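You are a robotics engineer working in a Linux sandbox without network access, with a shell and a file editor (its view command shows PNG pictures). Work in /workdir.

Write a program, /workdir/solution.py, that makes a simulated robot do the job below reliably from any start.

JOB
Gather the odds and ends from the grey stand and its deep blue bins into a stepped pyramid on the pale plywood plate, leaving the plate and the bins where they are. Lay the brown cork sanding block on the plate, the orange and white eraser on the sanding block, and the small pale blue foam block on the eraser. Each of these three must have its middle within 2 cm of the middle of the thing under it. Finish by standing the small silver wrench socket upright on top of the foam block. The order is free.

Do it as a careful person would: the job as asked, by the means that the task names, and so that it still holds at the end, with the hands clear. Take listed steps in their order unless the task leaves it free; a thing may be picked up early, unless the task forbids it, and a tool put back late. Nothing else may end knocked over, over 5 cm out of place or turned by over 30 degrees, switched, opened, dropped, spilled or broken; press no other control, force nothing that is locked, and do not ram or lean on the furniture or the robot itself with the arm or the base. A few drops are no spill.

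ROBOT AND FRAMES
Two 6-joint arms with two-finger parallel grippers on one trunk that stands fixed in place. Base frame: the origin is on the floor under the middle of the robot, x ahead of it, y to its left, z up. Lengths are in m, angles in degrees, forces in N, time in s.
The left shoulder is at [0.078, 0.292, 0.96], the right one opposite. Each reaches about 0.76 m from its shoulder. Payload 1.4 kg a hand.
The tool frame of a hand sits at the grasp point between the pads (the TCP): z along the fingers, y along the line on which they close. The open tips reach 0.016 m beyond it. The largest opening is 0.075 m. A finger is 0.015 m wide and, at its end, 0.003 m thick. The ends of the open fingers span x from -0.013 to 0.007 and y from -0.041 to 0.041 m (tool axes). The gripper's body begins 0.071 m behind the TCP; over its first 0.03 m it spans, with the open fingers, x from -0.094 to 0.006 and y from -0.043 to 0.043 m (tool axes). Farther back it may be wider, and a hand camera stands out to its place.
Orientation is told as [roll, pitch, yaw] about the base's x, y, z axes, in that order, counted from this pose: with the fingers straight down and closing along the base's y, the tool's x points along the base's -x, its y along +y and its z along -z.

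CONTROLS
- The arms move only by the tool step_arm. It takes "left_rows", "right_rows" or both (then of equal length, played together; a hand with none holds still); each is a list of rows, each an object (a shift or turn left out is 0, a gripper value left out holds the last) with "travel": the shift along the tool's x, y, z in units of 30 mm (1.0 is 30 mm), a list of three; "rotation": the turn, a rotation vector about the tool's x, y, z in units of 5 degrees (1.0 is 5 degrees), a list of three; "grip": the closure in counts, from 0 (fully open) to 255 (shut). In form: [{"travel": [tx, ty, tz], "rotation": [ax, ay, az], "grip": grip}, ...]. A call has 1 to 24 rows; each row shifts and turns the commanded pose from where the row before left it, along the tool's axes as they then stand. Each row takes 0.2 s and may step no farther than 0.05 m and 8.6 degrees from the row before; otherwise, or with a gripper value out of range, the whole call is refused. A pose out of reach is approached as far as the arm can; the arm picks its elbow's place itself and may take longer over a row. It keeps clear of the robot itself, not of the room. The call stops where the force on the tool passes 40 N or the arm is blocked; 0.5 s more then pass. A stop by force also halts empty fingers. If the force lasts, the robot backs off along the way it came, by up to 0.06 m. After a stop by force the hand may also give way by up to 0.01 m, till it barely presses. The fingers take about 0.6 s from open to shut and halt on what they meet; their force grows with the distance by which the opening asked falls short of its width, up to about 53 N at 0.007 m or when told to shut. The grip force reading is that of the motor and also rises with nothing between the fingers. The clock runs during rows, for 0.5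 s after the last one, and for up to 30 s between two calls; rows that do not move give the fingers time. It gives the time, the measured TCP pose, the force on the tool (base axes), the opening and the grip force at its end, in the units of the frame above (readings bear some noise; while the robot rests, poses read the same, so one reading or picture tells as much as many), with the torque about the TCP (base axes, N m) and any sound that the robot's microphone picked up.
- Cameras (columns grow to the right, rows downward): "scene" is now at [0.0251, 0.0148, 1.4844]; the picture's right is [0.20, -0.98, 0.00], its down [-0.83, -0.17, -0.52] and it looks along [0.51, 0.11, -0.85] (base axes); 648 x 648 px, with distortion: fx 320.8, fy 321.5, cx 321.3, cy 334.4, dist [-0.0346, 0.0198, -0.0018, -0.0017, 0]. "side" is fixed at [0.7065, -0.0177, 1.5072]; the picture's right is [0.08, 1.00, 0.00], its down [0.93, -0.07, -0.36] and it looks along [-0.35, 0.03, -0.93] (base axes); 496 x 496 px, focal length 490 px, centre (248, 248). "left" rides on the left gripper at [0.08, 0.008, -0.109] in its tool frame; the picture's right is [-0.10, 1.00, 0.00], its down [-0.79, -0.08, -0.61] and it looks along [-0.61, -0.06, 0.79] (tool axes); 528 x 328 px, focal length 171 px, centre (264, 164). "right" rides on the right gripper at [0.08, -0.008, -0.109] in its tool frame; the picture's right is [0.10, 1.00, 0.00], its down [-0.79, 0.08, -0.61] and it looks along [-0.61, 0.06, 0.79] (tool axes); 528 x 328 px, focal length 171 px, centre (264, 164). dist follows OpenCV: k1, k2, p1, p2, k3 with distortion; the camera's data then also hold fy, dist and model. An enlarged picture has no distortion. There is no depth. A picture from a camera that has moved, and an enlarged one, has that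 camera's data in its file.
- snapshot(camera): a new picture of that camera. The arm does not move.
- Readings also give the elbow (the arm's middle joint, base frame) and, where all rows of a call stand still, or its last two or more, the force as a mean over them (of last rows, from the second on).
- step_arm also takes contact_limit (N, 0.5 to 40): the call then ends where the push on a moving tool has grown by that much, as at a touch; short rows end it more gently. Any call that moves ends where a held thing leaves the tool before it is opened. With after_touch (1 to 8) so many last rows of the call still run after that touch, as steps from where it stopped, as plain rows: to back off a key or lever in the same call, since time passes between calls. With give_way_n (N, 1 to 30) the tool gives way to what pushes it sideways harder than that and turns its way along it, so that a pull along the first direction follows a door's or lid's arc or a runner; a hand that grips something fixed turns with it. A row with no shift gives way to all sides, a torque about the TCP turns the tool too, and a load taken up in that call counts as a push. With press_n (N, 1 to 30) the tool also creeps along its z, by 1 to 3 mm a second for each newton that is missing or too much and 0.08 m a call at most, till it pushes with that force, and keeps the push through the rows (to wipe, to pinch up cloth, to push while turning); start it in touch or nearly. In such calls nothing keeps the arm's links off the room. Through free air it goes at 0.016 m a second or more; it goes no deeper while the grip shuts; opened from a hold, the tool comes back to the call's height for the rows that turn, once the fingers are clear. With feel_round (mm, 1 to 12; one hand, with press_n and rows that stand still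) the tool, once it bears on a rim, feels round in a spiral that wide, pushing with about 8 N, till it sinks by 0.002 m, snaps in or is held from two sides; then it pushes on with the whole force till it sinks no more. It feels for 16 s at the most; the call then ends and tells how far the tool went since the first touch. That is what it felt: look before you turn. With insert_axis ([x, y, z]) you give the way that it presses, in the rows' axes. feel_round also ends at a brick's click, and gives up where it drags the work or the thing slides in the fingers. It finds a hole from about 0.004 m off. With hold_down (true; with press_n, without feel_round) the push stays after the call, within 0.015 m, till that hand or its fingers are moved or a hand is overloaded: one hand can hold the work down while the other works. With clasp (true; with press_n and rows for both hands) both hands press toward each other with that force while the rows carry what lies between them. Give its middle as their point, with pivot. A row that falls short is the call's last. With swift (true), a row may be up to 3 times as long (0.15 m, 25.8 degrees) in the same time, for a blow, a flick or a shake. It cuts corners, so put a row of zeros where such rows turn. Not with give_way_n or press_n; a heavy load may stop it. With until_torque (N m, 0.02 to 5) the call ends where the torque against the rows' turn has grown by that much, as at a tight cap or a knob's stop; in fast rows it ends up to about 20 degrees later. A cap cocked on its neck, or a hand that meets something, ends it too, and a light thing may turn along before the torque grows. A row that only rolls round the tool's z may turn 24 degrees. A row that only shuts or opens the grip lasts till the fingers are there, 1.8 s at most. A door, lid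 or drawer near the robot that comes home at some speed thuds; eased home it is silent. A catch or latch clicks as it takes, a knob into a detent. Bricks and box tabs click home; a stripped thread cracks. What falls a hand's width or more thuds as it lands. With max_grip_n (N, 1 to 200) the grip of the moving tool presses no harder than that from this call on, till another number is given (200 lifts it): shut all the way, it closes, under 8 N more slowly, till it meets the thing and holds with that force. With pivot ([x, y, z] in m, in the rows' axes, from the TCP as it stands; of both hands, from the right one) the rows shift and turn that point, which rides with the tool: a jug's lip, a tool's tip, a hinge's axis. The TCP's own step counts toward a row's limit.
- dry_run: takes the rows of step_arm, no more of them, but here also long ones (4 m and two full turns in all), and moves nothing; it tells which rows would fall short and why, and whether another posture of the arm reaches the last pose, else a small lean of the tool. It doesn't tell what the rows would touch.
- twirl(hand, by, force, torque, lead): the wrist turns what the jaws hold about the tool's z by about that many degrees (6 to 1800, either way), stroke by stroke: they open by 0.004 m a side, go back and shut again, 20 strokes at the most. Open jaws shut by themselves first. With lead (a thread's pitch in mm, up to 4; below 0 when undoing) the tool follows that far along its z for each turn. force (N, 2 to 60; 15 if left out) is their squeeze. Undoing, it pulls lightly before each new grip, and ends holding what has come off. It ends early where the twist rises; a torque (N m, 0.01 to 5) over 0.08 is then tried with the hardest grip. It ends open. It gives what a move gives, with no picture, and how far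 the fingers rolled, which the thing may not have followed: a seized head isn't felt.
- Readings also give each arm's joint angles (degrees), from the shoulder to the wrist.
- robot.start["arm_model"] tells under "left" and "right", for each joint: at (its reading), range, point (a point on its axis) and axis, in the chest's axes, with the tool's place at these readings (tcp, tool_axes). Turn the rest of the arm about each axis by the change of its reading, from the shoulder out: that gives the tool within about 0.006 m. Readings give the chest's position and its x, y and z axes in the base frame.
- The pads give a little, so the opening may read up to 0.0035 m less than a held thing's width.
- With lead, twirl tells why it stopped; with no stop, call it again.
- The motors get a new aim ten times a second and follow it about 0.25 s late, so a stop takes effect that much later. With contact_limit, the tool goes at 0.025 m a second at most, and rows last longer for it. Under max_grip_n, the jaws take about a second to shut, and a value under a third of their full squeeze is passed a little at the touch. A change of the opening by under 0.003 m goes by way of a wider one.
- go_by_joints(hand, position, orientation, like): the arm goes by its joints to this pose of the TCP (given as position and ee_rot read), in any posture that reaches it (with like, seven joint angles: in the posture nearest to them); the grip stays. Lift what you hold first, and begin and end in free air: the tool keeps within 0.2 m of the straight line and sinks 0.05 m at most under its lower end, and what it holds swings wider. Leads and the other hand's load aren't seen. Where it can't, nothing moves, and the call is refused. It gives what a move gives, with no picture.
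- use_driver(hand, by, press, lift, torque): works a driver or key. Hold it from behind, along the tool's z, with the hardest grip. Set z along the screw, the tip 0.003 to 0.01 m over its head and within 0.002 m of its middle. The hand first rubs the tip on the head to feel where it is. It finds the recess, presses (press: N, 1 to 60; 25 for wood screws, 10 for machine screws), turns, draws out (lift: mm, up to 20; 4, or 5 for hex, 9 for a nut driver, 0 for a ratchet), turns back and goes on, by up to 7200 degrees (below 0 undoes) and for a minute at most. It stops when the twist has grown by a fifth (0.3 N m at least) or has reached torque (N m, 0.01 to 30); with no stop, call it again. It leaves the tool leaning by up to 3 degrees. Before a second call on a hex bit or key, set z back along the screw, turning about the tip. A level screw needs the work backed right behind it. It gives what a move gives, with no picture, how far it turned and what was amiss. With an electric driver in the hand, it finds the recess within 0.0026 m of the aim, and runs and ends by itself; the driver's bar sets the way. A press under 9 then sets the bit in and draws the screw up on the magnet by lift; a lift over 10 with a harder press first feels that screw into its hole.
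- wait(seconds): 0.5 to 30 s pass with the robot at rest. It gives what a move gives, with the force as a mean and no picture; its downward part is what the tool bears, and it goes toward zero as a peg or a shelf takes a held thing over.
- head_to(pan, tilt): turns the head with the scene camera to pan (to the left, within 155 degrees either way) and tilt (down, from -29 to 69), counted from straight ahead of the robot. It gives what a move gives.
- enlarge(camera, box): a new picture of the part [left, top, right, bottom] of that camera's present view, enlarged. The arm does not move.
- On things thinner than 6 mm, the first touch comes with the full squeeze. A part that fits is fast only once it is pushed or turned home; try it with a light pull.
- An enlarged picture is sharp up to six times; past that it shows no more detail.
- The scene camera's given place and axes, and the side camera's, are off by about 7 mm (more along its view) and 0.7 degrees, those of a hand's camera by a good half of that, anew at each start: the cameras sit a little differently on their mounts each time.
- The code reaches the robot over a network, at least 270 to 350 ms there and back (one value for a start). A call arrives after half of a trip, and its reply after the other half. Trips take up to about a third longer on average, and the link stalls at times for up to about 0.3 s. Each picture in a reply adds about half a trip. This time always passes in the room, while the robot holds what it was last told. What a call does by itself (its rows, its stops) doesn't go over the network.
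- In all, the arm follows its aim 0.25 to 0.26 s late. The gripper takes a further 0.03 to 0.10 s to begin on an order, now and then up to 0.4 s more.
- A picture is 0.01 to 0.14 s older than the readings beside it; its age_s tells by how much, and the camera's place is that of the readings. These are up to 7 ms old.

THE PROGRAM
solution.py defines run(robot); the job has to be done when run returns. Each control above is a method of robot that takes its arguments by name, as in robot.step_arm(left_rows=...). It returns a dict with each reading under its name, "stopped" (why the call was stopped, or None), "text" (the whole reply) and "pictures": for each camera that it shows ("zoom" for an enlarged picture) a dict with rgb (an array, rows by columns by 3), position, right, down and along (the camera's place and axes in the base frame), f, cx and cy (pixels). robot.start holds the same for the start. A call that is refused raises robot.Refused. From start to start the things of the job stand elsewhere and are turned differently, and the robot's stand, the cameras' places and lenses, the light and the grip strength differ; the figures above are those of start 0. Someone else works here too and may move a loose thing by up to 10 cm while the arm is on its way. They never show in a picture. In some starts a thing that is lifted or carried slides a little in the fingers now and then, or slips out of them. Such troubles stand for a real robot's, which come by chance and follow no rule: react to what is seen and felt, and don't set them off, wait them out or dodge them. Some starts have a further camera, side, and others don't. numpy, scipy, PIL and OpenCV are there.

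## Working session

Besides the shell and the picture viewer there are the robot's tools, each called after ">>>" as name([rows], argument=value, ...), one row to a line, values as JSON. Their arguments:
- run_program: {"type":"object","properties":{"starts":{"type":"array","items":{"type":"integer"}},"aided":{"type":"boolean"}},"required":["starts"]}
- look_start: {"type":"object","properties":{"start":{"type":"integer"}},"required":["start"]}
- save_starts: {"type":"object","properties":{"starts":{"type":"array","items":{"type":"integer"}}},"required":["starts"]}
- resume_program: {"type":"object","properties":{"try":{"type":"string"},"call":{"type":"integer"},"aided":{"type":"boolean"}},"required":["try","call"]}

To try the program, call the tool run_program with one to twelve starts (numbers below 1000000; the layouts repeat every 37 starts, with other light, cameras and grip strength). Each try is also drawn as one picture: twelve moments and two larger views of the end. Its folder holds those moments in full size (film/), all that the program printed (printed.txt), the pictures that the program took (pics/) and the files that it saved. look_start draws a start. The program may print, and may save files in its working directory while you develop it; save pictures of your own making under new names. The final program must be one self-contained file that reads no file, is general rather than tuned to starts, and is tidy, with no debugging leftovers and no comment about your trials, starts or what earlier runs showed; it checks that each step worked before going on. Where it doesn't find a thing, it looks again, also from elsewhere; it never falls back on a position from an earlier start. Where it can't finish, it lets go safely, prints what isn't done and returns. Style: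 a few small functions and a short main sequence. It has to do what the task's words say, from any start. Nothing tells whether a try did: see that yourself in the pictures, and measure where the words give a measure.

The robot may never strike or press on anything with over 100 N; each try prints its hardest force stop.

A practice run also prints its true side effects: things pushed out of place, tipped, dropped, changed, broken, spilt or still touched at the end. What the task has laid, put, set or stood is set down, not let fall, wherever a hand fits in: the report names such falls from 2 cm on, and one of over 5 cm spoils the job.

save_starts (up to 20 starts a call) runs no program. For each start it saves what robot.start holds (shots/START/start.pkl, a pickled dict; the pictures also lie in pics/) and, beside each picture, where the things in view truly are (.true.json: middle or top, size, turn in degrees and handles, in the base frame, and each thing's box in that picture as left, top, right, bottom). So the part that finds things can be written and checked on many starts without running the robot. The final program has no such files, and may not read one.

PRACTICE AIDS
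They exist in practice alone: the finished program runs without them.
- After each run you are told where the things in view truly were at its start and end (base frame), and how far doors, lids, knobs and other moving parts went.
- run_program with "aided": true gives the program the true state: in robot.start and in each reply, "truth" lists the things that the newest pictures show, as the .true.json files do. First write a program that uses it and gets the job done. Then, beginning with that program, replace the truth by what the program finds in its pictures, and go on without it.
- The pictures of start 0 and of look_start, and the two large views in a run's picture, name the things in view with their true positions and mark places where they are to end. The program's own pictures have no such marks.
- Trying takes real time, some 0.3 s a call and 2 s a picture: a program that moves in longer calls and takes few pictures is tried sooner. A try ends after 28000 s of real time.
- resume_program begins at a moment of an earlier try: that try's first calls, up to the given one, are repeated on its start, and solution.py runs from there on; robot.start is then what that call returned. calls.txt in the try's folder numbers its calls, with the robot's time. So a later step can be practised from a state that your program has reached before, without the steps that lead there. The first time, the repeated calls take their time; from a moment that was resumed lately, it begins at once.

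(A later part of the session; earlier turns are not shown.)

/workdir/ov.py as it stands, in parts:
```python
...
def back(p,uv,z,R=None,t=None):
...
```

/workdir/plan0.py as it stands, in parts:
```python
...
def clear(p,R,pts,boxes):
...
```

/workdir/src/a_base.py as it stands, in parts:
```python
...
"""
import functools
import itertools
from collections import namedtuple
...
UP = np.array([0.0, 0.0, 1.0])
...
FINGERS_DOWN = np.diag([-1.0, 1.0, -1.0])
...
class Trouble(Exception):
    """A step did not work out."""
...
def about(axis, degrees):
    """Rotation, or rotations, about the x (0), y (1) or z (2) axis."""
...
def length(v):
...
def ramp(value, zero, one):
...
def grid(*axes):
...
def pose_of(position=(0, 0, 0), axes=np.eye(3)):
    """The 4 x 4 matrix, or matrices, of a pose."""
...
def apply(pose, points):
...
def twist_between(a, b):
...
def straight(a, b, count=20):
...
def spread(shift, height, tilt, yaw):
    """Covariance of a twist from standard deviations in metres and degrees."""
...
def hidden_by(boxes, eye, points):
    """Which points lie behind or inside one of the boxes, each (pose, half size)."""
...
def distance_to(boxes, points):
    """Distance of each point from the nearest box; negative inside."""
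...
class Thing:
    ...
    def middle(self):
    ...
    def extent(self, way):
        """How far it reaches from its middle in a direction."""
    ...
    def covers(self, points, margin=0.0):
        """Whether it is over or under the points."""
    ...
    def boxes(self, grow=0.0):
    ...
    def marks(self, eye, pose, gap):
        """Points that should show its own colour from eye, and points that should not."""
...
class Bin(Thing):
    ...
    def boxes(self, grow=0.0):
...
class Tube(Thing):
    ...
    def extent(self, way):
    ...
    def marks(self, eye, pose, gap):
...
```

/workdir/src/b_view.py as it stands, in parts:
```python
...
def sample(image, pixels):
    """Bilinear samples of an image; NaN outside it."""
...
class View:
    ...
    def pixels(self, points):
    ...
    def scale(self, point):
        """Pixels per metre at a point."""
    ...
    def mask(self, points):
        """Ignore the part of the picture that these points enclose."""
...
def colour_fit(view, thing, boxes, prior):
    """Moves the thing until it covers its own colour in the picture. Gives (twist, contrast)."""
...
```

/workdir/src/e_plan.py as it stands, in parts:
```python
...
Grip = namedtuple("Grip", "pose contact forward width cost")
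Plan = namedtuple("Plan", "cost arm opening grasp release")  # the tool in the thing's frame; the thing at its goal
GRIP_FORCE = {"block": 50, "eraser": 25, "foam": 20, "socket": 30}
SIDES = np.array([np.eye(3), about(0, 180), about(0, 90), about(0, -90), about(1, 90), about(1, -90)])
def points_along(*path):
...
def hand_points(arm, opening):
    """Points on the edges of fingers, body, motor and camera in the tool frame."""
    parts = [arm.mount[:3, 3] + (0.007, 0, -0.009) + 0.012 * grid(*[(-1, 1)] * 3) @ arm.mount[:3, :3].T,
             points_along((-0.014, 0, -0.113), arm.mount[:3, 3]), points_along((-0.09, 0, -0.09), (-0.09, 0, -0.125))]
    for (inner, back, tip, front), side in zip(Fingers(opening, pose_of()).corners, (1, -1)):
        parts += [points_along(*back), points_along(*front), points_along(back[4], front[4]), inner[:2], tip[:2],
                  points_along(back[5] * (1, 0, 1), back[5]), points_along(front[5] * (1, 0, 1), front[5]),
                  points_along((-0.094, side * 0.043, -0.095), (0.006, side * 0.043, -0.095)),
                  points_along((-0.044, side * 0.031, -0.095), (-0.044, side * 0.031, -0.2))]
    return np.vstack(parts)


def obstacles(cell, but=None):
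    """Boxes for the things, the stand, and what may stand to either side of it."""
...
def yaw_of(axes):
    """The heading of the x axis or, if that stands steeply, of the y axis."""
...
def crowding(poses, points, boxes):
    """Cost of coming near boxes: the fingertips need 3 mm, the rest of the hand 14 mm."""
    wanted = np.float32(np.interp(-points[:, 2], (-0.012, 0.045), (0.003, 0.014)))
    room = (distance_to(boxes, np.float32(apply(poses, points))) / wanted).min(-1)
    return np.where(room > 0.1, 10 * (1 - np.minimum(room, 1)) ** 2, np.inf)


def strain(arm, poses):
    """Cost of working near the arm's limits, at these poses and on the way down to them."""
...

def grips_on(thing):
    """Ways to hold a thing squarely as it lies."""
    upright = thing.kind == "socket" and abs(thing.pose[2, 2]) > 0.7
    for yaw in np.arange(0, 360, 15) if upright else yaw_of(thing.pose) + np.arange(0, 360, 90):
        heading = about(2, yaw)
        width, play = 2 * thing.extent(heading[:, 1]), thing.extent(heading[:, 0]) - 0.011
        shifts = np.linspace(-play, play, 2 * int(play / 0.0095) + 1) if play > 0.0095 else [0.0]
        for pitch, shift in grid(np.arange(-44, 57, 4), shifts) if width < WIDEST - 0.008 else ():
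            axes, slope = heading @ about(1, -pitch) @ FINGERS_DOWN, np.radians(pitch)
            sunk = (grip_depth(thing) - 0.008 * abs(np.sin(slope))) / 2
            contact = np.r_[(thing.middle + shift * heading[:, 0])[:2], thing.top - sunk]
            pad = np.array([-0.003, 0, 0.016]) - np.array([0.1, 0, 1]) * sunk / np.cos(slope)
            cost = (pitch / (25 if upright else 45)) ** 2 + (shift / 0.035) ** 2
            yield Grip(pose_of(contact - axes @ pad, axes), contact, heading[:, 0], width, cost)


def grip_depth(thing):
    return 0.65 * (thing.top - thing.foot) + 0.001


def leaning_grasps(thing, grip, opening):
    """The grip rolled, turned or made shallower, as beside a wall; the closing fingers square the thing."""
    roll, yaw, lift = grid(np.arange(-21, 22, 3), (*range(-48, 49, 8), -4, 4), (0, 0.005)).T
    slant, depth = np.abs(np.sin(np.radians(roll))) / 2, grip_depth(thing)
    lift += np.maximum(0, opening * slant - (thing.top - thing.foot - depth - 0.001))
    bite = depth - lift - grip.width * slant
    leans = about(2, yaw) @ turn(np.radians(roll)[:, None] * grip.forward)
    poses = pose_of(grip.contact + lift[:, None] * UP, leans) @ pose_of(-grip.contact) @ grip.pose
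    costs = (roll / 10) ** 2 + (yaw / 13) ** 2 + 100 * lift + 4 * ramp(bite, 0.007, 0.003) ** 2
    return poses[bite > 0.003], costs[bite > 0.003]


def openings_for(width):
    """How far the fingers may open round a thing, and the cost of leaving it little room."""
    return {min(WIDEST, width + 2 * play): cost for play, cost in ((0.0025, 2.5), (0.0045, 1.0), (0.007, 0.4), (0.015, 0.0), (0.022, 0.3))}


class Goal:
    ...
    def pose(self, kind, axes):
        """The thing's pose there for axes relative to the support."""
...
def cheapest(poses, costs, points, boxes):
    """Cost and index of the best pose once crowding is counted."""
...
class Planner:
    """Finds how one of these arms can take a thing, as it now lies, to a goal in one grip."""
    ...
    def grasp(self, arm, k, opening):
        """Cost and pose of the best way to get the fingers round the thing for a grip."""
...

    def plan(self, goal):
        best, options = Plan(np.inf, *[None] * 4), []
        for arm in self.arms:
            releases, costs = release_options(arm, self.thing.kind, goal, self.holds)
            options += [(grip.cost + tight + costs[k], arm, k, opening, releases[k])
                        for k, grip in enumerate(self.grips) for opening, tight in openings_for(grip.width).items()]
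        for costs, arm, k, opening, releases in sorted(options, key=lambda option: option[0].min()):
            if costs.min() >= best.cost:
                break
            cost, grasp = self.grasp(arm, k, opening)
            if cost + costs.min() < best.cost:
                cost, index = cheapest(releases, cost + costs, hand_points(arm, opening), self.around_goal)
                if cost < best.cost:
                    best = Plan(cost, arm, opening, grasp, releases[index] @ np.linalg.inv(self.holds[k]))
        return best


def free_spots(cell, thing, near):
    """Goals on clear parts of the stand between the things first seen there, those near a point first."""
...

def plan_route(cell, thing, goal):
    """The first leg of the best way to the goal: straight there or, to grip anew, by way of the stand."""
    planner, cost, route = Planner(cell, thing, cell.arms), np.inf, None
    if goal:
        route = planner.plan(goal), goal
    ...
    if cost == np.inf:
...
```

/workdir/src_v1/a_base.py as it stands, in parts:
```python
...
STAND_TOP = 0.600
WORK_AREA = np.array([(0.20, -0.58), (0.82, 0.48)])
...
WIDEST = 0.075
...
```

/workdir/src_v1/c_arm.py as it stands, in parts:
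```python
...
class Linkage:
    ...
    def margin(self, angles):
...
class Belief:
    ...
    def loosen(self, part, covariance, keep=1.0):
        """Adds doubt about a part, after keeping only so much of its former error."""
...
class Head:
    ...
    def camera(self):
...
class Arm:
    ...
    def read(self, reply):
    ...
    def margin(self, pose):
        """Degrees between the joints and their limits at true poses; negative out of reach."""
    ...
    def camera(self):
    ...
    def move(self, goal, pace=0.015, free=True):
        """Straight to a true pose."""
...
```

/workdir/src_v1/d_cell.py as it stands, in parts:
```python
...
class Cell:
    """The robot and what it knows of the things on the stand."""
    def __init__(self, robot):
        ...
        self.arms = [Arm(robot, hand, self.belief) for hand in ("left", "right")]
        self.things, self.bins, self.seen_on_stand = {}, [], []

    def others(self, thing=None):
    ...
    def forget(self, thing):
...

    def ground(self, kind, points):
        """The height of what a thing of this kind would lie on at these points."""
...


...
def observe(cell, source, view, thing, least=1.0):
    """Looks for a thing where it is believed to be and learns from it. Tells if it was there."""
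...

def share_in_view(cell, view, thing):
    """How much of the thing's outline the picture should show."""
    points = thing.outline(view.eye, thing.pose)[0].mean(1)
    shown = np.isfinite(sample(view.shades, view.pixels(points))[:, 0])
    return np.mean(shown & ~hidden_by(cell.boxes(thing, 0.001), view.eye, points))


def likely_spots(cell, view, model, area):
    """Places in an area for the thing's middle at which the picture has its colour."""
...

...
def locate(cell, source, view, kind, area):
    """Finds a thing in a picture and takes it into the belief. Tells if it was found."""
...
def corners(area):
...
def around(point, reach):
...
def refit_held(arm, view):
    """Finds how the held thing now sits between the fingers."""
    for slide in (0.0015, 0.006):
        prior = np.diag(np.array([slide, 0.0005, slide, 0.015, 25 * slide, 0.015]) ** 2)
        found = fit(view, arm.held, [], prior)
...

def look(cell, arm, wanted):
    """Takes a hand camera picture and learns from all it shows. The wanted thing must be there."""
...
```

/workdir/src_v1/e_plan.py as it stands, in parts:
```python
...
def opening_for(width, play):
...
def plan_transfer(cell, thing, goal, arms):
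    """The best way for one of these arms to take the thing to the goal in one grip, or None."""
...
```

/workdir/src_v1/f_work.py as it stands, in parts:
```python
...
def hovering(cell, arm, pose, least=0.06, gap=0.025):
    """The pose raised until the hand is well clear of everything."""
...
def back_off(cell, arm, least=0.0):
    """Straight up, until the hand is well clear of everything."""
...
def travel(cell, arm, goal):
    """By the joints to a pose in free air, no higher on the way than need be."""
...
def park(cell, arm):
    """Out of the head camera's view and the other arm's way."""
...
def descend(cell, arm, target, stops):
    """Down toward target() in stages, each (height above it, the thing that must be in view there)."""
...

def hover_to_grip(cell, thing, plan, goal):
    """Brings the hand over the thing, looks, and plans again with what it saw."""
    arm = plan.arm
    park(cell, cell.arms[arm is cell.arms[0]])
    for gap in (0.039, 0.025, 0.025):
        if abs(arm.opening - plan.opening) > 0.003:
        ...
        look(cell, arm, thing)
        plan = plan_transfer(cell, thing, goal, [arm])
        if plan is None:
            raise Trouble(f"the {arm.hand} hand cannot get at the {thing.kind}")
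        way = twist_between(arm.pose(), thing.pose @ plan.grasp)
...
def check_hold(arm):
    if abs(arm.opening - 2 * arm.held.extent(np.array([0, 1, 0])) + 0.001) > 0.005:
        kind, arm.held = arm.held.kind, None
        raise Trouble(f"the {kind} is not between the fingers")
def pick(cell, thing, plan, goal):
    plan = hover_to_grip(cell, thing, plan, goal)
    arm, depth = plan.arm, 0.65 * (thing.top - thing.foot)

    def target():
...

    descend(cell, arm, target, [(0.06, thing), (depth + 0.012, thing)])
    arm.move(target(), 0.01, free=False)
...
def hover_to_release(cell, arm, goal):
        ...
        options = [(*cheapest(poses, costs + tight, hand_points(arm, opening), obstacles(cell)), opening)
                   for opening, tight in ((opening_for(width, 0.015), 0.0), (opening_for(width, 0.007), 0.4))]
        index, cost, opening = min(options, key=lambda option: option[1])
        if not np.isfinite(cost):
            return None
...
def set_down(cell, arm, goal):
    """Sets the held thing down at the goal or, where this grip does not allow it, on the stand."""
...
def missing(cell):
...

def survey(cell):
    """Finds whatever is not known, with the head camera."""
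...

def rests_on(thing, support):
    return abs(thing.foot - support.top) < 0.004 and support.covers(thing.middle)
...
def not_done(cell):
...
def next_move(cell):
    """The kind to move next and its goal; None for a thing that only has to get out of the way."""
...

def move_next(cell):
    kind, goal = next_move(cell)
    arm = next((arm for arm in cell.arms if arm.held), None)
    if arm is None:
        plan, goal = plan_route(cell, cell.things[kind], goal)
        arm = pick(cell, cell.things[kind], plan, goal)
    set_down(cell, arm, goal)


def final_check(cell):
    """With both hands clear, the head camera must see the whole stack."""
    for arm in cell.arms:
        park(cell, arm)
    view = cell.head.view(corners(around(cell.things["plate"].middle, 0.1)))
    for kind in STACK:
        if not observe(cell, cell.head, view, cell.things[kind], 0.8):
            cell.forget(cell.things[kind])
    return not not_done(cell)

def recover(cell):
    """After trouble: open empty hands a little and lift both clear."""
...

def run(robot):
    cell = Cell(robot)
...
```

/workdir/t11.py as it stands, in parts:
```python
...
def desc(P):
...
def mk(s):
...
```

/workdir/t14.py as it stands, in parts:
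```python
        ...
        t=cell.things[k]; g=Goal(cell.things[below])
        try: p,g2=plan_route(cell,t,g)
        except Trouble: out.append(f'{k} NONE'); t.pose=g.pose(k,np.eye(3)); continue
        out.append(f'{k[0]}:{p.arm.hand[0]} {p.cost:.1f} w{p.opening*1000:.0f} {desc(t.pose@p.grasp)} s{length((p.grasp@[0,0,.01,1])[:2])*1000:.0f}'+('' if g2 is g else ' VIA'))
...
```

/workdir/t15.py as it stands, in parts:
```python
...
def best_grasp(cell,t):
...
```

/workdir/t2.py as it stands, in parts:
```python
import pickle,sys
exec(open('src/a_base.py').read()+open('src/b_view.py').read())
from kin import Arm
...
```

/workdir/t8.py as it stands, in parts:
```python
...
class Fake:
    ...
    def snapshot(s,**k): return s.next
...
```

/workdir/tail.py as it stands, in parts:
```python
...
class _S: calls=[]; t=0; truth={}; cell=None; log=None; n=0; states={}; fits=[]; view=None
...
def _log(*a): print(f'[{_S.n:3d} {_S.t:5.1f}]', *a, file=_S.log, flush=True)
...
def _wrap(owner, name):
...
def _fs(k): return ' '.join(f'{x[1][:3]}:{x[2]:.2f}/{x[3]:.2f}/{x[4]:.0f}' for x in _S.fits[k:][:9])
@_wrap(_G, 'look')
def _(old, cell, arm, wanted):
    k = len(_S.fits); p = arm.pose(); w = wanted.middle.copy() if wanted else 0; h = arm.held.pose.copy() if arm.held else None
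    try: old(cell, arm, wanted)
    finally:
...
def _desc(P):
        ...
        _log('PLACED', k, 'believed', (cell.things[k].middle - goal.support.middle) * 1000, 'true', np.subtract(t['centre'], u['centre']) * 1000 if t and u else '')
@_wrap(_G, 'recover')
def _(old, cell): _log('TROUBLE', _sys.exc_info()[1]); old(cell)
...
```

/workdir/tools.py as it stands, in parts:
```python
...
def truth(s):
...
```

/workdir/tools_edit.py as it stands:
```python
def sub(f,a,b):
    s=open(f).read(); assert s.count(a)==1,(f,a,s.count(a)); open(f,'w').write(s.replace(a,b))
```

```bash
cd /workdir && ls && sed -n 1,140p src/e_plan.py | grep -n "grid(np.arange(-21" && python - <<'E'
from tools_edit import sub
sub('src/e_plan.py','(-32, -24, -16, -8, -4, 0, 4, 8, 16, 24, 32), (0, 0.005)).T','(*range(-48, 49, 8), -4, 4), (0, 0.005)).T')
sub('src/e_plan.py','((0.0045, 1.0), (0.007, 0.4), (0.015, 0.0))','((0.0025, 2.5), (0.0045, 1.0), (0.007, 0.4), (0.015, 0.0), (0.022, 0.3))')
E
cat > t16.py <<'E'
from dev import *
from t11 import mk,desc
sys.argv.insert(1,'0')
from t15 import best_grasp
for s in map(int,sys.argv[2:]):
    cell=mk(s)
    for k,spots in(('eraser',[(-60,20),(60,20),(-65,36),(50,36),(92,30),(-90,-30)]),('foam',[(30,47),(-35,51),(-85,47),(80,47),(-88,-45)])):
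        t=cell.things[k]; b=next(b for b in cell.bins if b.covers(t.middle)); P=t.pose.copy(); out=[]; t0=time.time()
        for x,y in spots:
            t.pose=pose_of(np.r_[(b.middle+b.pose[:3,:3]@(x/1e3,-y/1e3,0))[:2],P[2,3]],P[:3,:3])
            c,arm,w,G=best_grasp(cell,t)
            out.append(f'({x},{y}) '+(f'{arm.hand[0]} {c:.0f} w{w*1000:.0f} {desc(t.pose@G)}' if arm else 'NONE'))
        t.pose=P; print(s,k[0],(b.middle[:2]*100).round(),' | '.join(out),round(time.time()-t0),flush=True)
E
export OMP_NUM_THREADS=1; (timeout 560 python t16.py 0 2 4 10 > /tmp/o1 &  timeout 560 python t16.py 1 5 9 25 > /tmp/o2; wait); cat /tmp/o1 /tmp/o2
```

```text
base.py
base2.py
build.sh
cal.pkl
col.py
collect6.py
dev.py
kin.py
lv.py
manh.py
o1.txt
o2.txt
ov.py
pics
plan0.py
runs
shots
solution.py
src
src_old
src_v1
start0
t1.py
t10.py
t11.py
t12.py
t13.py
t14.py
t15.py
t2.py
t3.py
t4.py
t5.py
t6.py
t7.py
t8.py
t9.py
tail.py
tools.py
tools_edit.py
80:    roll, yaw, lift = grid(np.arange(-21, 22, 3), (-32, -24, -16, -8, -4, 0, 4, 8, 16, 24, 32), (0, 0.005)).T
0 e [39. 15.] (-60,20) r 6 w36 y164 p-4 r3 | (60,20) l 10 w67 y-98 p-40 r6 | (-65,36) r 6 w31 y164 p-12 r3 | (50,36) l 15 w36 y-32 p40 r6 | (92,30) l 3 w66 y-16 p36 r-3 | (-90,-30) l 14 w67 y74 p-40 r6 101
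0 f [56. 15.] (30,47) l 23 w39 y48 p56 r-6 | (-35,51) NONE | (-85,47) NONE | (80,47) l 4 w65 y-86 p24 r3 | (-88,-45) NONE 25
2 e [42. 15.] (-60,20) l 9 w71 y-74 p52 r6 | (60,20) l 10 w67 y-98 p-40 r6 | (-65,36) r 8 w31 y164 p-12 r0 | (50,36) l 15 w36 y-32 p40 r6 | (92,30) l 3 w66 y-16 p36 r-3 | (-90,-30) l 14 w67 y74 p-40 r6 91
2 f [59. 15.] (30,47) l 23 w40 y-50 p56 r9 | (-35,51) NONE | (-85,47) NONE | (80,47) l 5 w75 y-82 p24 r12 | (-88,-45) NONE 17
4 e [34. 25.] (-60,20) l 10 w67 y98 p-40 r-6 | (60,20) l 10 w67 y-98 p-40 r6 | (-65,36) l 20 w52 y-40 p52 r-3 | (50,36) r 19 w67 y58 p56 r-6 | (92,30) l 14 w67 y-106 p-40 r6 | (-90,-30) l 14 w67 y74 p-40 r6 85
4 f [51. 25.] (30,47) l 22 w39 y48 p56 r-6 | (-35,51) NONE | (-85,47) NONE | (80,47) l 22 w39 y48 p56 r-6 | (-88,-45) l 11 w40 y74 p-33 r12 35
10 e [44. 33.] (-60,20) l 10 w36 y-0 p16 r0 | (60,20) l 9 w52 y-0 p16 r0 | (-65,36) l 23 w52 y-48 p52 r3 | (50,36) NONE | (92,30) l 15 w67 y-106 p-40 r6 | (-90,-30) l 14 w67 y74 p-40 r6 70
10 f [61. 33.] (30,47) l 23 w40 y50 p56 r-9 | (-35,51) NONE | (-85,47) NONE | (80,47) l 23 w40 y50 p56 r-9 | (-88,-45) NONE 20
1 e [44. 23.] (-60,20) l 10 w67 y98 p-40 r-6 | (60,20) l 10 w67 y-98 p-40 r6 | (-65,36) l 19 w67 y-58 p56 r6 | (50,36) l 16 w52 y-40 p36 r9 | (92,30) l 3 w66 y-16 p32 r-3 | (-90,-30) l 14 w67 y74 p-40 r6 74
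1 f [61. 23.] (30,47) l 23 w39 y48 p56 r-6 | (-35,51) NONE | (-85,47) NONE | (80,47) l 23 w39 y48 p56 r-6 | (-88,-45) NONE 20
5 e [39. 26.] (-60,20) l 10 w67 y98 p-40 r-6 | (60,20) l 10 w67 y-98 p-40 r6 | (-65,36) l 20 w52 y-48 p52 r3 | (50,36) l 22 w71 y50 p52 r-6 | (92,30) l 14 w67 y-106 p-40 r6 | (-90,-30) l 14 w67 y74 p-40 r6 90
5 f [56. 26.] (30,47) l 22 w39 y48 p56 r-9 | (-35,51) NONE | (-85,47) NONE | (80,47) l 22 w39 y48 p56 r-9 | (-88,-45) NONE 30
9 e [44. 30.] (-60,20) l 10 w67 y98 p-40 r-6 | (60,20) l 10 w67 y-98 p-40 r6 | (-65,36) l 20 w52 y-48 p52 r3 | (50,36) l 24 w52 y48 p48 r-9 | (92,30) l 14 w67 y-106 p-40 r6 | (-90,-30) l 14 w67 y74 p-40 r6 69
9 f [61. 30.] (30,47) l 23 w39 y48 p56 r-6 | (-35,51) NONE | (-85,47) NONE | (80,47) l 23 w39 y48 p56 r-6 | (-88,-45) NONE 18
25 e [50. -5.] (-60,20) r 2 w36 y135 p-4 r6 | (60,20) r 3 w36 y139 p-4 r-9 | (-65,36) r 2 w36 y131 p-8 r9 | (50,36) r 1 w52 y139 p-12 r-6 | (92,30) r 12 w27 y143 p-12 r-15 | (-90,-30) r 15 w27 y-41 p-13 r-18 65
25 f [ 62. -17.] (30,47) r 6 w55 y127 p-4 r-21 | (-35,51) r 2 w55 y127 p-8 r-6 | (-85,47) NONE | (80,47) r 17 w39 y-5 p56 r-3 | (-88,-45) NONE 22
```

```bash
cd /workdir && python - <<'E'
from tools_edit import sub
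f='src/e_plan.py'
sub(f,'grid(np.arange(-21, 22, 3), (*range(-48, 49, 8), -4, 4), (0, 0.005)).T','grid(np.arange(-18, 19, 3), (-24, -16, -8, -4, 0, 4, 8, 16, 24), (0, 0.005)).T')
sub(f,'((0.0025, 2.5), (0.0045, 1.0), (0.007, 0.4), (0.015, 0.0), (0.022, 0.3))','((0.0045, 1.0), (0.007, 0.4), (0.015, 0.0))')
sub(f,'''    room = (distance_to(boxes, np.float32(apply(poses, points))) / wanted).min(-1)
''','''    room = (distance_to(boxes, np.float32(apply(poses, points))) / wanted).reshape(len(poses), -1).min(1)
''')
sub(f,'''    def plan(self, goal):
        best, options = Plan(np.inf, *[None] * 4), []
''','''    def easiest(self, limit):
        """The least cost of gripping the thing at all, if that is under the limit."""
        for arm, (k, grip) in itertools.product(self.arms, sorted(enumerate(self.grips), key=lambda item: item[1].cost)):
            for opening, tight in openings_for(grip.width).items():
                if grip.cost + tight < limit:
                    limit = min(limit, grip.cost + tight + self.grasp(arm, k, opening)[0])
        return limit

    def plan(self, goal):
        best, options = Plan(np.inf, *[None] * 4), []
''')
s=open(f).read(); a=s.index('def plan_route')
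s=s[:a]+'''def plan_route(cell, planner, goal):
    """The first leg of the best way to the goal: straight there or, to grip anew, by way of the stand."""
    thing, plan = planner.thing, planner.plan(goal) if goal else Plan(np.inf, *[None] * 4)
    cost, route = plan.cost, (plan, goal)
    for stop in free_spots(cell, thing, cell.things["plate"].middle) if cost > 4.5 else ():
        first = planner.plan(stop)
        if first.cost + 1.5 < cost:
            with supposing(thing, first.release):
                total = first.cost + 1.5 + (Planner(cell, thing, cell.arms).plan(goal).cost if goal else 0.0)
            if total < cost:
                cost, route = total, (first, stop)
    return route


@contextlib.contextmanager
def supposing(thing, pose):
    lying, thing.pose = thing.pose, pose
    yield
    thing.pose = lying


def pushes_on(thing):
    """Straight pushes with a fingertip that does not slide: its start, its end, and where the thing ends."""
    inertia = (np.sum(thing.half ** 2) - thing.extent(UP) ** 2) / 3.5
    for yaw, along, slant in grid(yaw_of(thing.pose) + np.arange(0, 360, 90), np.linspace(-0.8, 0.8, 5), (-35, -18, 0, 18, 35)):
        (inward, sideways, _), step = about(2, yaw).T, 0.005 * about(2, yaw + slant)[:, 0]
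        point = thing.middle - inward * thing.extent(inward) + along * sideways * thing.extent(sideways)
        pose, start = thing.pose, point - 0.012 * inward
        for count in range(1, 15):
            offset = point - pose[:3, 3]
            spin = np.degrees(np.cross(offset, step)[2] / (inertia + offset @ offset))
            pose, point, slant = pose_of(point + step, about(2, spin)) @ pose_of(-point) @ pose, point + step, slant - spin
            if abs(slant) > 45:
                break
            if count >= 5 and count % 3 == 2:
                yield start, point - 1.2 * step, pose


def awkwardness(cell, thing, pose):
    """A rough cost for gripping the thing at this pose: how near it is to others, how askew in a bin."""
    room = distance_to(cell.boxes(thing), np.float32(apply(pose, grid(*[(-1, 0, 1)] * 3) * thing.half))).min()
    askew = sum(np.sin(2 * np.radians(yaw_of(pose) - yaw_of(other.pose))) ** 2 for other in cell.bins if other.covers(pose[:3, 3]))
    return np.inf if room < 0.005 else 6 * ramp(room, 0.04, 0.0) ** 2 + 2 * askew


def pushing_poses(cell, thing, arm, start, end):
    """Cost and tool poses, from start to end, of the best way to lead the shut fingertips along a push."""
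    yaw, pitch, roll = grid(np.arange(0, 360, 15), np.arange(-36, 49, 12), np.arange(-30, 31, 6)).T
    axes = about(2, yaw + yaw_of(cell.bins[0].pose)) @ about(0, roll) @ about(1, -pitch) @ FINGERS_DOWN
    height = thing.foot + 0.003 + np.abs(axes[:, 2, :2]) @ (0.0075, 0.004)
    tips = np.linspace(start, end, 3) * (1, 1, 0) + height[:, None, None] * UP
    poses = pose_of(tips - (axes @ (-0.0025, 0, 0.016))[:, None], axes[:, None])
    costs, points = (pitch / 45) ** 2 + (roll / 30) ** 2 + strain(arm, poses).max(1), hand_points(arm, 0.0)
    usable = np.isfinite(costs)
    if usable.any():
        costs[usable] += crowding(poses[usable, 0], points, thing.boxes())
    cost, index = cheapest(poses, costs, points, obstacles(cell, thing))
    return cost, poses[index]


def plan_push(cell, thing, limit):
    """An arm and its poses in the thing's frame for a push after which a grip costs less than the limit."""
    pushes = sorted(((awkwardness(cell, thing, push[2]) + 10 * length(push[1] - push[0]), *push)
                     for push in pushes_on(thing)), key=lambda push: push[0])
    best, tried = None, []
    for rough, start, end, pose in pushes[:200]:
        if len(tried) > 8 or rough > limit:
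            break
        if any(length(twist_between(pose, other) * (1, 1, 0, 0, 0, 0.03)) < 0.018 for other in tried):
            continue
        cost, poses, arm = min(((*pushing_poses(cell, thing, arm, start, end), arm) for arm in cell.arms), key=lambda way: way[0])
        if cost / 2 < limit:
            tried.append(pose)
            with supposing(thing, pose):
                total = cost / 2 + Planner(cell, thing, cell.arms).easiest(limit - cost / 2)
            if total < limit - 0.01:
                best, limit = (arm, np.linalg.inv(thing.pose) @ poses), total
    return best
'''
open(f,'w').write(s)
sub('src/a_base.py','import functools\n','import contextlib\nimport functools\n')
E
cat > t17.py <<'E'
from dev import *
from t11 import mk,desc
import cProfile
for s in map(int,sys.argv[1:]):
    cell=mk(s)
    for k,spots in(('eraser',[(60,20),(-65,36),(92,30),(-90,-30)]),('foam',[(-20,0),(30,47),(-35,51),(-85,47),(-88,-45)])):
        t=cell.things[k]; b=next(b for b in cell.bins if b.covers(t.middle)); P=t.pose.copy(); out=[]; t0=time.time()
        for x,y in spots:
            t.pose=pose_of(np.r_[(b.middle+b.pose[:3,:3]@(x/1e3,-y/1e3,0))[:2],P[2,3]],P[:3,:3])
            c=Planner(cell,t,cell.arms).easiest(30); o=f'({x},{y}) {c:.0f}'
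            if c>6.5:
                t1=time.time(); r=plan_push(cell,t,min(c,15))
                if r:
                    W=t.pose@r[1]; l=lambda p:((p[:3,3]+p[:3,:3]@(-.0025,0,.016)-b.middle)@b.pose[:3,:2]*(1e3,-1e3)).round()
                    o+=f' push {r[0].hand[0]} {desc(W[0])} {l(W[0])}>{l(W[2])}'
                else: o+=' NOPUSH'
                o+=f' {time.time()-t1:.0f}s'
            out.append(o)
        t.pose=P; print(s,k[0],(b.middle[:2]*100).round(),' | '.join(out),round(time.time()-t0),flush=True)
E
export OMP_NUM_THREADS=1; (timeout 560 python t17.py 0 4 7 > /tmp/o1 2>&1 &  timeout 560 python t17.py 1 25 9 > /tmp/o2 2>&1; wait); cat /tmp/o1 /tmp/o2
```

```text
0 e [39. 15.] (60,20) 11 push l y-90 p13 r24 [69. 63.]>[63. 33.] 32s | (-65,36) 6 | (92,30) 9 push l y-90 p12 r12 [115.  42.]>[51.  6.] 8s | (-90,-30) 30 push l y-90 p48 r-6 [-90.  13.]>[-90. -48.] 19s 83
0 f [56. 15.] (-20,0) 0 | (30,47) 30 push l y-90 p0 r24 [ 5. 61.]>[58. 33.] 3s | (-35,51) 30 push l y90 p-13 r-24 [-10.  65.]>[-63.  37.] 5s | (-85,47) 30 NOPUSH 2s | (-88,-45) 30 NOPUSH 4s 21
4 e [34. 25.] (60,20) 10 push l y-90 p-13 r24 [51. 63.]>[62. 19.] 36s | (-65,36) 30 push l y105 p-25 r-18 [-42.  61.]>[-73.  61.] 40s | (92,30) 30 NOPUSH 19s | (-90,-30) 30 push l y90 p0 r6 [-90.  13.]>[-90. -48.] 16s 134
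4 f [51. 25.] (-20,0) 0 | (30,47) 30 push l y-105 p-13 r18 [ 5. 61.]>[58. 33.] 11s | (-35,51) 30 push l y105 p-25 r-18 [-10.  65.]>[-63.  37.] 5s | (-85,47) 30 NOPUSH 3s | (-88,-45) 30 NOPUSH 6s 34
7 e [49. -6.] (60,20) 2 | (-65,36) 2 | (92,30) 12 push r y45 p48 r0 [101. -13.]>[95. 17.] 5s | (-90,-30) 30 push r y45 p0 r6 [-90.  13.]>[-90. -48.] 14s 37
7 f [ 61. -18.] (-20,0) 10 NOPUSH 5s | (30,47) 5 | (-35,51) 2 | (-85,47) 30 NOPUSH 2s | (-88,-45) 30 NOPUSH 4s 18
1 e [44. 23.] (60,20) 10 push l y75 p37 r-18 [51. 63.]>[62. 19.] 34s | (-65,36) 30 push l y105 p-25 r-18 [-42.  61.]>[-73.  61.] 37s | (92,30) 9 push l y90 p24 r-12 [115.  42.]>[51.  6.] 20s | (-90,-30) 30 push l y90 p0 r6 [-90.  13.]>[-90. -48.] 16s 125
1 f [61. 23.] (-20,0) 2 | (30,47) 30 push l y-90 p0 r24 [ 6. 61.]>[58. 33.] 4s | (-35,51) 30 push l y105 p-25 r-18 [-10.  65.]>[-63.  37.] 5s | (-85,47) 30 NOPUSH 1s | (-88,-45) 30 NOPUSH 3s 22
25 e [50. -5.] (60,20) 3 | (-65,36) 2 | (92,30) 13 push r y45 p48 r0 [101. -13.]>[95. 17.] 7s | (-90,-30) 30 push r y45 p0 r6 [-90.  13.]>[-90. -48.] 19s 53
25 f [ 62. -17.] (-20,0) 30 NOPUSH 6s | (30,47) 7 NOPUSH 2s | (-35,51) 2 | (-85,47) 30 NOPUSH 4s | (-88,-45) 30 NOPUSH 5s 26
9 e [44. 30.] (60,20) 11 push l y90 p26 r-24 [69. 63.]>[63. 33.] 31s | (-65,36) 30 push l y105 p-25 r-18 [-42.  61.]>[-73.  61.] 28s | (92,30) 30 NOPUSH 10s | (-90,-30) 30 push l y90 p0 r6 [-90.  13.]>[-90. -48.] 10s 92
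9 f [61. 30.] (-20,0) 1 | (30,47) 30 push l y-105 p-13 r24 [ 5. 61.]>[33. 50.] 3s | (-35,51) 30 push l y105 p-13 r-18 [-10.  65.]>[-63.  37.] 5s | (-85,47) 30 NOPUSH 1s | (-88,-45) 30 NOPUSH 3s 17
```

```bash
cd /workdir && python - <<'E'
from tools_edit import sub
f='src/e_plan.py'
sub(f,'points_along(back[4], front[4]), inner[:2], tip[:2],','points_along(back[4], front[4]),\n                  points_along(inner[0], tip[0]), inner[1:2], tip[1:2],')
s=open(f).read(); a=s.index('def pushes_on'); b=s.index('def pushing_poses')
s=s[:a]+'''def room_round(cell, thing, pose):
    return distance_to(cell.boxes(thing), np.float32(apply(pose, grid((-1, 1), (-1, 1), (-1, 1)) * thing.half))).min()


def pushes_on(cell, thing):
    """Straight pushes with a fingertip that does not slide: its start, its end, and where the thing ends."""
    inertia = (np.sum(thing.half ** 2) - thing.extent(UP) ** 2) / 3.5
    least = min(0.003, room_round(cell, thing, thing.pose) - 0.002)
    for yaw, along, slant in grid(yaw_of(thing.pose) + np.arange(0, 360, 90), np.linspace(-0.8, 0.8, 5), (-35, -18, 0, 18, 35)):
        (inward, sideways, _), step = about(2, yaw).T, 0.005 * about(2, yaw + slant)[:, 0]
        point = thing.middle - inward * thing.extent(inward) + along * sideways * thing.extent(sideways)
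        pose, start = thing.pose, point - 0.012 * inward
        for count in range(1, 15):
            offset = point - pose[:3, 3]
            spin = np.degrees(np.cross(offset, step)[2] / (inertia + offset @ offset))
            pose, point, slant = pose_of(point + step, about(2, spin)) @ pose_of(-point) @ pose, point + step, slant - spin
            if abs(slant) > 45 or room_round(cell, thing, pose) < max(least, 0.001):
                break
            if count >= 5 and count % 3 == 2:
                yield start, point - 1.2 * step, pose


def awkwardness(cell, thing, pose):
    """A rough cost for gripping the thing at this pose: how near it is to others, how askew in a bin."""
    askew = sum(np.sin(2 * np.radians(yaw_of(pose) - yaw_of(other.pose))) ** 2 for other in cell.bins if other.covers(pose[:3, 3]))
    return 6 * ramp(room_round(cell, thing, pose), 0.04, 0.0) ** 2 + 2 * askew


'''+s[b:]
s=s.replace('in pushes_on(thing))','in pushes_on(cell, thing))')
open(f,'w').write(s)
E
cat > t18.py <<'E'
from dev import *
from t11 import mk,desc
rng=np.random.default_rng(0)
for s in map(int,sys.argv[1:]):
    cell=mk(s); t=cell.things['foam']; b=next(b for b in cell.bins if b.covers(t.middle)); arm=cell.arms[1]
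    print(s,'dist',length((t.middle-arm.linkage.base)[:2]),'bin yaw',yaw_of(b.pose), (t.middle-b.middle)@b.pose[:3,:3]*1000)
    pts=hand_points(arm,0.0); boxes=obstacles(cell)
    for x,y in[(-44,-14),(-44,0),(-44,14),(4,-14),(4,0),(4,14),(-20,-30),(-20,30),(20,0),(-70,0)]:
        tip=b.middle+b.pose[:3,:3]@(x/1e3,-y/1e3,0); tip[2]=.604+.008
        m=np.array([45,5,-10.]); sd=np.array([70,25,15.]); best=None
        for it in range(6):
            q=m+sd*rng.normal(size=(600,3)); q[0]=m
            ax=about(2,q[:,0])@about(0,q[:,2])@about(1,-q[:,1])@FINGERS_DOWN; P=pose_of(tip-ax@(-.0025,0,.016),ax)
            mg=arm.margin(P); ok=(mg>0)&(ax[:,2,2]<-.45); sc=np.full(len(q),-1.)
            if ok.any(): sc[ok]=distance_to(cell.boxes(t),np.float32(apply(P[ok],pts))).min(1)
            i=sc.argmax(); m=q[i]; sd=sd*.55
        print('  ',x,y,f'clear {sc[i]*1000:.1f} margin {mg[i]:.1f} strain {strain(arm,P[i:i+1])[0]:.1f}',m.round())
E
python t18.py 7 25
```

```text
7 dist 0.5456940626394976 bin yaw 45.0 [-20.5   0.7 -47. ]
   -44 -14 clear 4.0 margin 25.2 strain 0.1 [ 44.   3. -19.]
   -44 0 clear 7.6 margin 0.3 strain 2.0 [ 46.   3. -10.]
   -44 14 clear 8.3 margin 0.8 strain 1.9 [ 55.   2. -10.]
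   4 -14 clear 8.2 margin 4.0 strain 1.4 [-103.    0.    4.]
   4 0 clear 0.7 margin 3.3 strain 1.5 [120.  22. -21.]
   4 14 clear 3.8 margin 3.1 strain 1.5 [78. 14. -9.]
   -20 -30 clear 10.2 margin 0.0 strain 2.1 [-46.   0.   7.]
   -20 30 clear 10.7 margin 0.5 strain 2.1 [128.   3.  -6.]
   20 0 clear 0.8 margin 0.9 strain 2.0 [124.  20. -19.]
   -70 0 clear 13.4 margin 1.0 strain 1.9 [47. -1. -6.]
25 dist 0.5575514505406653 bin yaw 45.0 [-19.8   0.  -47. ]
   -44 -14 clear 3.9 margin 4.8 strain 1.1 [ 45.   1. -19.]
   -44 0 clear 4.6 margin 0.1 strain 2.1 [ 46.   5. -11.]
   -44 14 clear 4.2 margin 0.1 strain 2.3 [127.   9.  -5.]
   4 -14 clear 0.9 margin 6.6 strain 0.9 [66. 18. -6.]
   4 0 clear 0.8 margin 21.1 strain 0.1 [-54.  15.  14.]
   4 14 clear 0.9 margin 0.1 strain 2.2 [128.  10. -26.]
   -20 -30 clear 8.8 margin 0.2 strain 2.1 [-57.   1.   7.]
   -20 30 clear 9.9 margin 0.3 strain 2.2 [129.   3.  -9.]
   20 0 clear 2.5 margin 25.4 strain 0.0 [ 6. 27. 14.]
   -70 0 clear 11.2 margin 1.5 strain 1.8 [48.  2. -7.]
```

```bash
cd /workdir && python - <<'E'
from tools_edit import sub
f='src/e_plan.py'
s=open(f).read(); a=s.index('def grips_on'); b=s.index('def grip_depth')
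s=s[:a]+'''def grip_places(thing, reach):
    """How far from its middle a thing of this half length may be gripped, and the costs."""
    play = reach - 0.011
    shifts = np.linspace(-play, play, 2 * int(play / 0.0095) + 1) if play > 0.0095 else [0.0]
    ends = {0.005 - reach: 1.5, 0.002 - reach: 2.0, -0.001 - reach: 3.0} if thing.kind in ("eraser", "foam") else {}
    return {**{shift: (shift / 0.035) ** 2 for shift in shifts}, **ends}


def grips_on(thing):
    """Ways to hold a thing squarely as it lies."""
    upright = thing.kind == "socket" and abs(thing.pose[2, 2]) > 0.7
    for heading in about(2, np.arange(0, 360, 15) if upright else yaw_of(thing.pose) + np.arange(0, 360, 90)):
        forward, width = heading[:, 0], 2 * thing.extent(heading[:, 1])
        places = grip_places(thing, thing.extent(forward)) if width < WIDEST - 0.008 else {}
        for pitch, (shift, cost) in itertools.product(range(-44, 57, 4), places.items()):
            axes, slope = heading @ about(1, -pitch) @ FINGERS_DOWN, np.radians(pitch)
            sunk = (grip_depth(thing) - 0.008 * abs(np.sin(slope))) / 2
            contact = np.r_[(thing.middle + shift * forward)[:2], thing.top - sunk]
            pad = np.array([-0.003, 0, 0.016]) - np.array([0.1, 0, 1]) * sunk / np.cos(slope)
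            yield Grip(pose_of(contact - axes @ pad, axes), contact, forward, width, cost + (pitch / (25 if upright else 45)) ** 2)


'''+s[b:]
s=s.replace('''    thing, plan = planner.thing, planner.plan(goal) if goal else Plan(np.inf, *[None] * 4)
''','''    thing, plan = planner.thing, planner.plan(goal) if goal else NO_PLAN
''').replace("best, options = Plan(np.inf, *[None] * 4), []","best, options = NO_PLAN, []").replace('GRIP_FORCE = ','NO_PLAN = Plan(np.inf, None, None, None, None)\nGRIP_FORCE = ')
open(f,'w').write(s)
s=open('t14.py').read().replace("try: p,g2=plan_route(cell,t,g)\n        except Trouble:","p,g2=plan_route(cell,Planner(cell,t,cell.arms),g)\n        if not p.arm:"); open('t14.py','w').write(s)
E
export OMP_NUM_THREADS=1; (timeout 500 python t14.py 7 0 3  > /tmp/o1 2>&1 &  timeout 500 python t14.py 25 4 11 > /tmp/o2 2>&1; wait); cat /tmp/o1 /tmp/o2
```

```text
7 b:r 0.3 w75 y-45 p0 r0 s4 | e:r 1.7 w75 y45 p4 r0 s4 | f:r 7.0 w55 y-45 p8 r6 s16 | s:r 0.1 w48 y30 p0 r0 s4 14
0 b:r 1.2 w75 y-0 p44 r3 s11 | e:l 3.0 w75 y-90 p32 r0 s5 | f:l 3.4 w65 y90 p-28 r0 s3 | s:r 0.0 w48 y-0 p4 r0 s4 7
3 b:l 0.9 w75 y-0 p40 r0 s0 | e:l 1.9 w75 y-90 p0 r0 s3 | f:l 0.4 w65 y90 p-8 r0 s4 | s:r 0.0 w48 y0 p0 r0 s4 5
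25 b:r 0.5 w75 y-45 p20 r0 s3 | e:r 4.0 w52 y-45 p0 r0 s29 | f:r 9.2 w55 y-45 p4 r12 s22 | s:r 0.0 w48 y-0 p0 r0 s4 19
4 b:l 2.0 w75 y-0 p52 r0 s20 | e:l 1.8 w75 y-90 p0 r0 s3 VIA | f:l 1.1 w65 y-90 p24 r0 s3 | s:r 0.0 w48 y0 p4 r0 s4 12
11 b:r 5.4 w75 y8 p45 r12 s22 | e:l 2.3 w75 y-90 p32 r0 s5 | f:l 2.3 w49 y-86 p28 r6 s3 | s:r 0.1 w48 y-15 p4 r0 s4 6
```

```bash
cd /workdir && python - <<'E'
from tools_edit import sub
f='src/d_cell.py'
sub(f,'self.things, self.bins, self.seen_on_stand = {}, [], []','self.things, self.bins, self.seen_on_stand, self.lost_at = {}, [], [], []')
sub(f,'''    def ground(self, kind, points):''','''    def lose(self, thing):
        """Forgets a thing and notes where to look for it first."""
        self.forget(thing)
        spot = next((other.middle for other in self.bins if other.covers(thing.middle)), thing.middle)
        if all(length((spot - other)[:2]) > 0.06 for other in self.lost_at):
            self.lost_at.append(spot)

    def ground(self, kind, points):''')
s=open(f).read(); a=s.index('def share_in_view'); b=s.index('def likely_spots')
s=s[:a]+'''def share_in_view(cell, view, thing):
    """How much of the thing's own colour, and of its surroundings, the picture should show."""
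    return min(np.mean(np.isfinite(sample(view.shades, view.pixels(points))[:, 0])
                       & ~hidden_by(cell.boxes(thing, 0.001), view.eye, points))
               for points in thing.marks(view.eye, thing.pose, 0.001))


'''+s[b:]
a=s.index('def look(')
s=s[:a]+'''def is_amiss(cell, arm, view, thing):
    """Whether a thing that was not made out is truly gone from its place, or only half hidden."""
    share = share_in_view(cell, view, thing)
    if share > 0.6:
        cell.belief.loosen(thing, spread(0.008, 0.001, 1.0, 8.0))
        return not observe(cell, arm, view, thing, 1.2)
    return share > 0.3 and colour_fit(view, thing, cell.boxes(thing, 0.001), spread(0.002, 0.002, 0.5, 2.0))[1] < 0.25


def look(cell, arm, wanted=None):
    """Takes a hand camera picture and learns from all it shows. The wanted thing must not be amiss."""
    picture = cell.robot.snapshot(camera=arm.hand)["pictures"][arm.hand]
    view = arm.view(picture, cell.things["plate"].middle if "plate" in cell.things else WORK_AREA.mean(0))
    if arm.held:
        refit_held(arm, view)
        view.mask(apply(arm.held.pose, grid(*[(-1, 1)] * 3) * arm.held.half))
    view.pose, unseen = arm.camera(), []
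    for thing in sorted(cell.others(), key=lambda other: (other is not wanted, other.kind == "bin", length(other.middle - view.eye))):
        if view.scale(thing.middle) > 400 and share_in_view(cell, view, thing) > 0.25:
            if not observe(cell, arm, view, thing, 1.0 if thing is wanted else 1.3) and thing.kind != "bin":
                unseen.append(thing)
    if wanted in unseen and is_amiss(cell, arm, view, wanted):
        for thing in unseen:
            if length(thing.middle - wanted.middle) < 0.07:
                cell.lose(thing)
        raise Trouble(f"the {wanted.kind} is not where it was")
    return view
'''
s=s.replace('''    for slide in (0.0015, 0.006):
        prior = np.diag(np.array([slide, 0.0005, slide, 0.015, 25 * slide, 0.015]) ** 2)''','''    for slide, skew in ((0.0015, 0.015), (0.006, 0.015), (0.006, 0.12)):
        prior = np.diag(np.array([slide, 0.0005, slide, skew, 25 * slide, skew]) ** 2)''')
open(f,'w').write(s)

f='src/f_work.py'
sub(f,'''def hover_to_grip(cell, thing, plan, goal):
    """Brings the hand over the thing, looks, and plans again with what it saw."""
    arm = plan.arm
    park(cell, cell.arms[arm is cell.arms[0]])
''','''def make_way(cell, arm):
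    park(cell, cell.arms[arm is cell.arms[0]])
    back_off(cell, arm)


def push(cell, thing, arm, poses):
    """Leads the shut fingertips through these poses, given in the thing's frame, to move it into the open."""
    make_way(cell, arm)
    arm.grip(0.0, 10)
    travel(cell, arm, hovering(cell, arm, thing.pose @ poses[0], gap=0.039))
    look(cell, arm, thing)
    descend(cell, arm, lambda: thing.pose @ poses[0], [(0.07, thing), (0.025, thing)])
    start, _, end = thing.pose @ poses
    cell.lose(thing)
    for pose in (start, end, straight(end, start, 8)[1]):
        arm.move(pose, 0.006, free=False)
    back_off(cell, arm)


def hover_to_grip(cell, thing, plan, goal):
    """Brings the hand over the thing, looks, and plans again with what it saw."""
    arm = plan.arm
    make_way(cell, arm)
''')
sub(f,'''        plan = plan_transfer(cell, thing, goal, [arm])
        if plan is None:
''','''        plan = Planner(cell, thing, [arm]).plan(goal)
        if plan is NO_PLAN:
''')
sub(f,'''    if abs(arm.opening - 2 * arm.held.extent(np.array([0, 1, 0])) + 0.001) > 0.005:
''','''    if not -0.006 < arm.opening - 2 * arm.held.extent(np.array([0, 1, 0])) < 0.007:
''')
sub(f,'''    arm, depth = plan.arm, 0.65 * (thing.top - thing.foot)
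''','''    arm = plan.arm
''')
sub(f,'(depth + 0.012, thing)','(grip_depth(thing) + 0.011, thing)')
sub(f,'''                   for opening, tight in ((opening_for(width, 0.015), 0.0), (opening_for(width, 0.007), 0.4))]
        index, cost, opening = min(options, key=lambda option: option[1])
''','''                   for opening, tight in openings_for(width).items()]
        cost, index, opening = min(options)
''')
s=open(f).read(); a=s.index('def survey'); b=s.index('def rests_on')
s=s[:a]+'''def viewpoint(cell, arm, spot):
    """Cost and tool pose of this hand's best view down on a spot, ahead of its fingers."""
    yaw, pitch = grid(np.arange(0, 360, 15), (-15, 0, 15, 30)).T
    axes, spot = about(2, yaw) @ about(1, -pitch) @ FINGERS_DOWN, np.r_[spot[:2], STAND_TOP + 0.01]
    eyes = spot - 0.31 * axes @ arm.mount[:3, :3] @ about(0, 22)[:, 2]
    poses, ring = pose_of(eyes - axes @ arm.mount[:3, 3], axes), spot + 0.06 * about(2, np.arange(0, 360, 30))[:, :, 0]
    hidden = np.array([hidden_by(cell.boxes(), eye, ring).mean() for eye in eyes])
    costs = ((pitch + 15) / 30) ** 2 + 10 * hidden + np.where(arm.margin(poses) > 5, 3 * bool(arm.held), np.inf)
    costs += 0.3 * length(twist_between(arm.pose(), poses) * (4, 4, 4, 1, 1, 1))
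    return costs.min(), poses[np.argmin(costs)]


def inspect(cell, spot):
    """Searches round a spot with a hand camera."""
    cost, pose, arm = min(((*viewpoint(cell, arm, spot), arm) for arm in cell.arms), key=lambda way: way[0])
    if cost < np.inf:
        make_way(cell, arm)
        travel(cell, arm, hovering(cell, arm, pose, 0.0))
        view = look(cell, arm)
        for kind in missing(cell):
            locate(cell, arm, view, kind, around(spot, 0.15))


def survey(cell):
    """Finds whatever is not known: where it was last, else with the head camera, else in the bins and all over."""
    while cell.lost_at and missing(cell):
        inspect(cell, cell.lost_at.pop(0))
    cell.lost_at.clear()
    if missing(cell):
        for arm in cell.arms:
            park(cell, arm)
        view = cell.head.view(corners(WORK_AREA))
        for kind in missing(cell):
            locate(cell, cell.head, view, kind, WORK_AREA)
    for spot in [other.middle for other in cell.bins] + list(grid((0.4, 0.62), (0.1, -0.1, -0.3))):
        if missing(cell):
            inspect(cell, spot)
    if missing(cell):
        raise Trouble("not found: " + ", ".join(missing(cell)))
    cell.seen_on_stand += [thing.middle for thing in cell.others()]


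'''+s[b:]
a=s.index('def move_next'); b=s.index('def final_check')
s=s[:a]+'''def move_next(cell):
    kind, goal = next_move(cell)
    arm = next((arm for arm in cell.arms if arm.held), None)
    if arm is None:
        thing = cell.things[kind]
        planner = Planner(cell, thing, cell.arms)
        (plan, goal), cost = plan_route(cell, planner, goal), planner.easiest(15)
        way = plan_push(cell, thing, cost - 1.5) if cost > 6.5 else None
        if way:
            return push(cell, thing, *way)
        if plan is NO_PLAN:
            cell.lose(thing)
            raise Trouble(f"no hand can take the {kind} where it belongs")
        arm = pick(cell, thing, plan, goal)
    set_down(cell, arm, goal)


'''+s[b:]
a=s.index('def run(')
s=s[:a]+'''def let_go(cell):
    """Sets down whatever is still held and takes both hands away."""
    for arm in cell.arms:
        try:
            if arm.held:
                set_down(cell, arm, None)
            park(cell, arm)
        except (Trouble, cell.robot.Refused) as trouble:
            print(trouble)


def run(robot):
    cell = Cell(robot)
    for _ in range(20):
        try:
            survey(cell)
            if not_done(cell):
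                move_next(cell)
            elif final_check(cell):
                print("The stack stands.")
                return
        except (Trouble, robot.Refused) as trouble:
            print(trouble)
            recover(cell)
    let_go(cell)
    print("Not stacked:", ", ".join(not_done(cell)))
'''
open(f,'w').write(s)
f='tail.py'
sub(f,"def _(old, cell, arm, wanted):","def _(old, cell, arm, wanted=None):")
sub(f,"    try: old(cell, arm, wanted)","    try: return old(cell, arm, wanted)")
sub(f,"@_wrap(_G, 'recover')","""@_wrap(_G, 'push')
def _(old, cell, thing, arm, poses):
    W = thing.pose @ poses; _log('PUSH', thing.kind, arm.hand, _desc(W[0]), (W[0, :3, 3] - thing.middle) * 1000, (W[2] - W[0])[:3, 3] * 1000); old(cell, thing, arm, poses)
@_wrap(_G, 'inspect')
def _(old, cell, spot): _log('INSPECT', spot * 1000, missing(cell)); old(cell, spot)
@_wrap(_G, 'locate')
def _(old, cell, source, view, kind, area):
    r = old(cell, source, view, kind, area)
    if source is not cell.head:
        t, u = _S.truth.get(kind), cell.things.get(kind)
        _log('  locate', kind, r, _fs(len(_S.fits) - 1), *((u.middle * 1000, f'yaw{yaw_of(u.pose):.0f}') if u else ()), *(((u.middle - t['centre']) * 1000, t.get('yaw')) if t and u else ()))
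    return r
@_wrap(_G, 'recover')""")
E
./build.sh
```

```text
1626 solution.py
```

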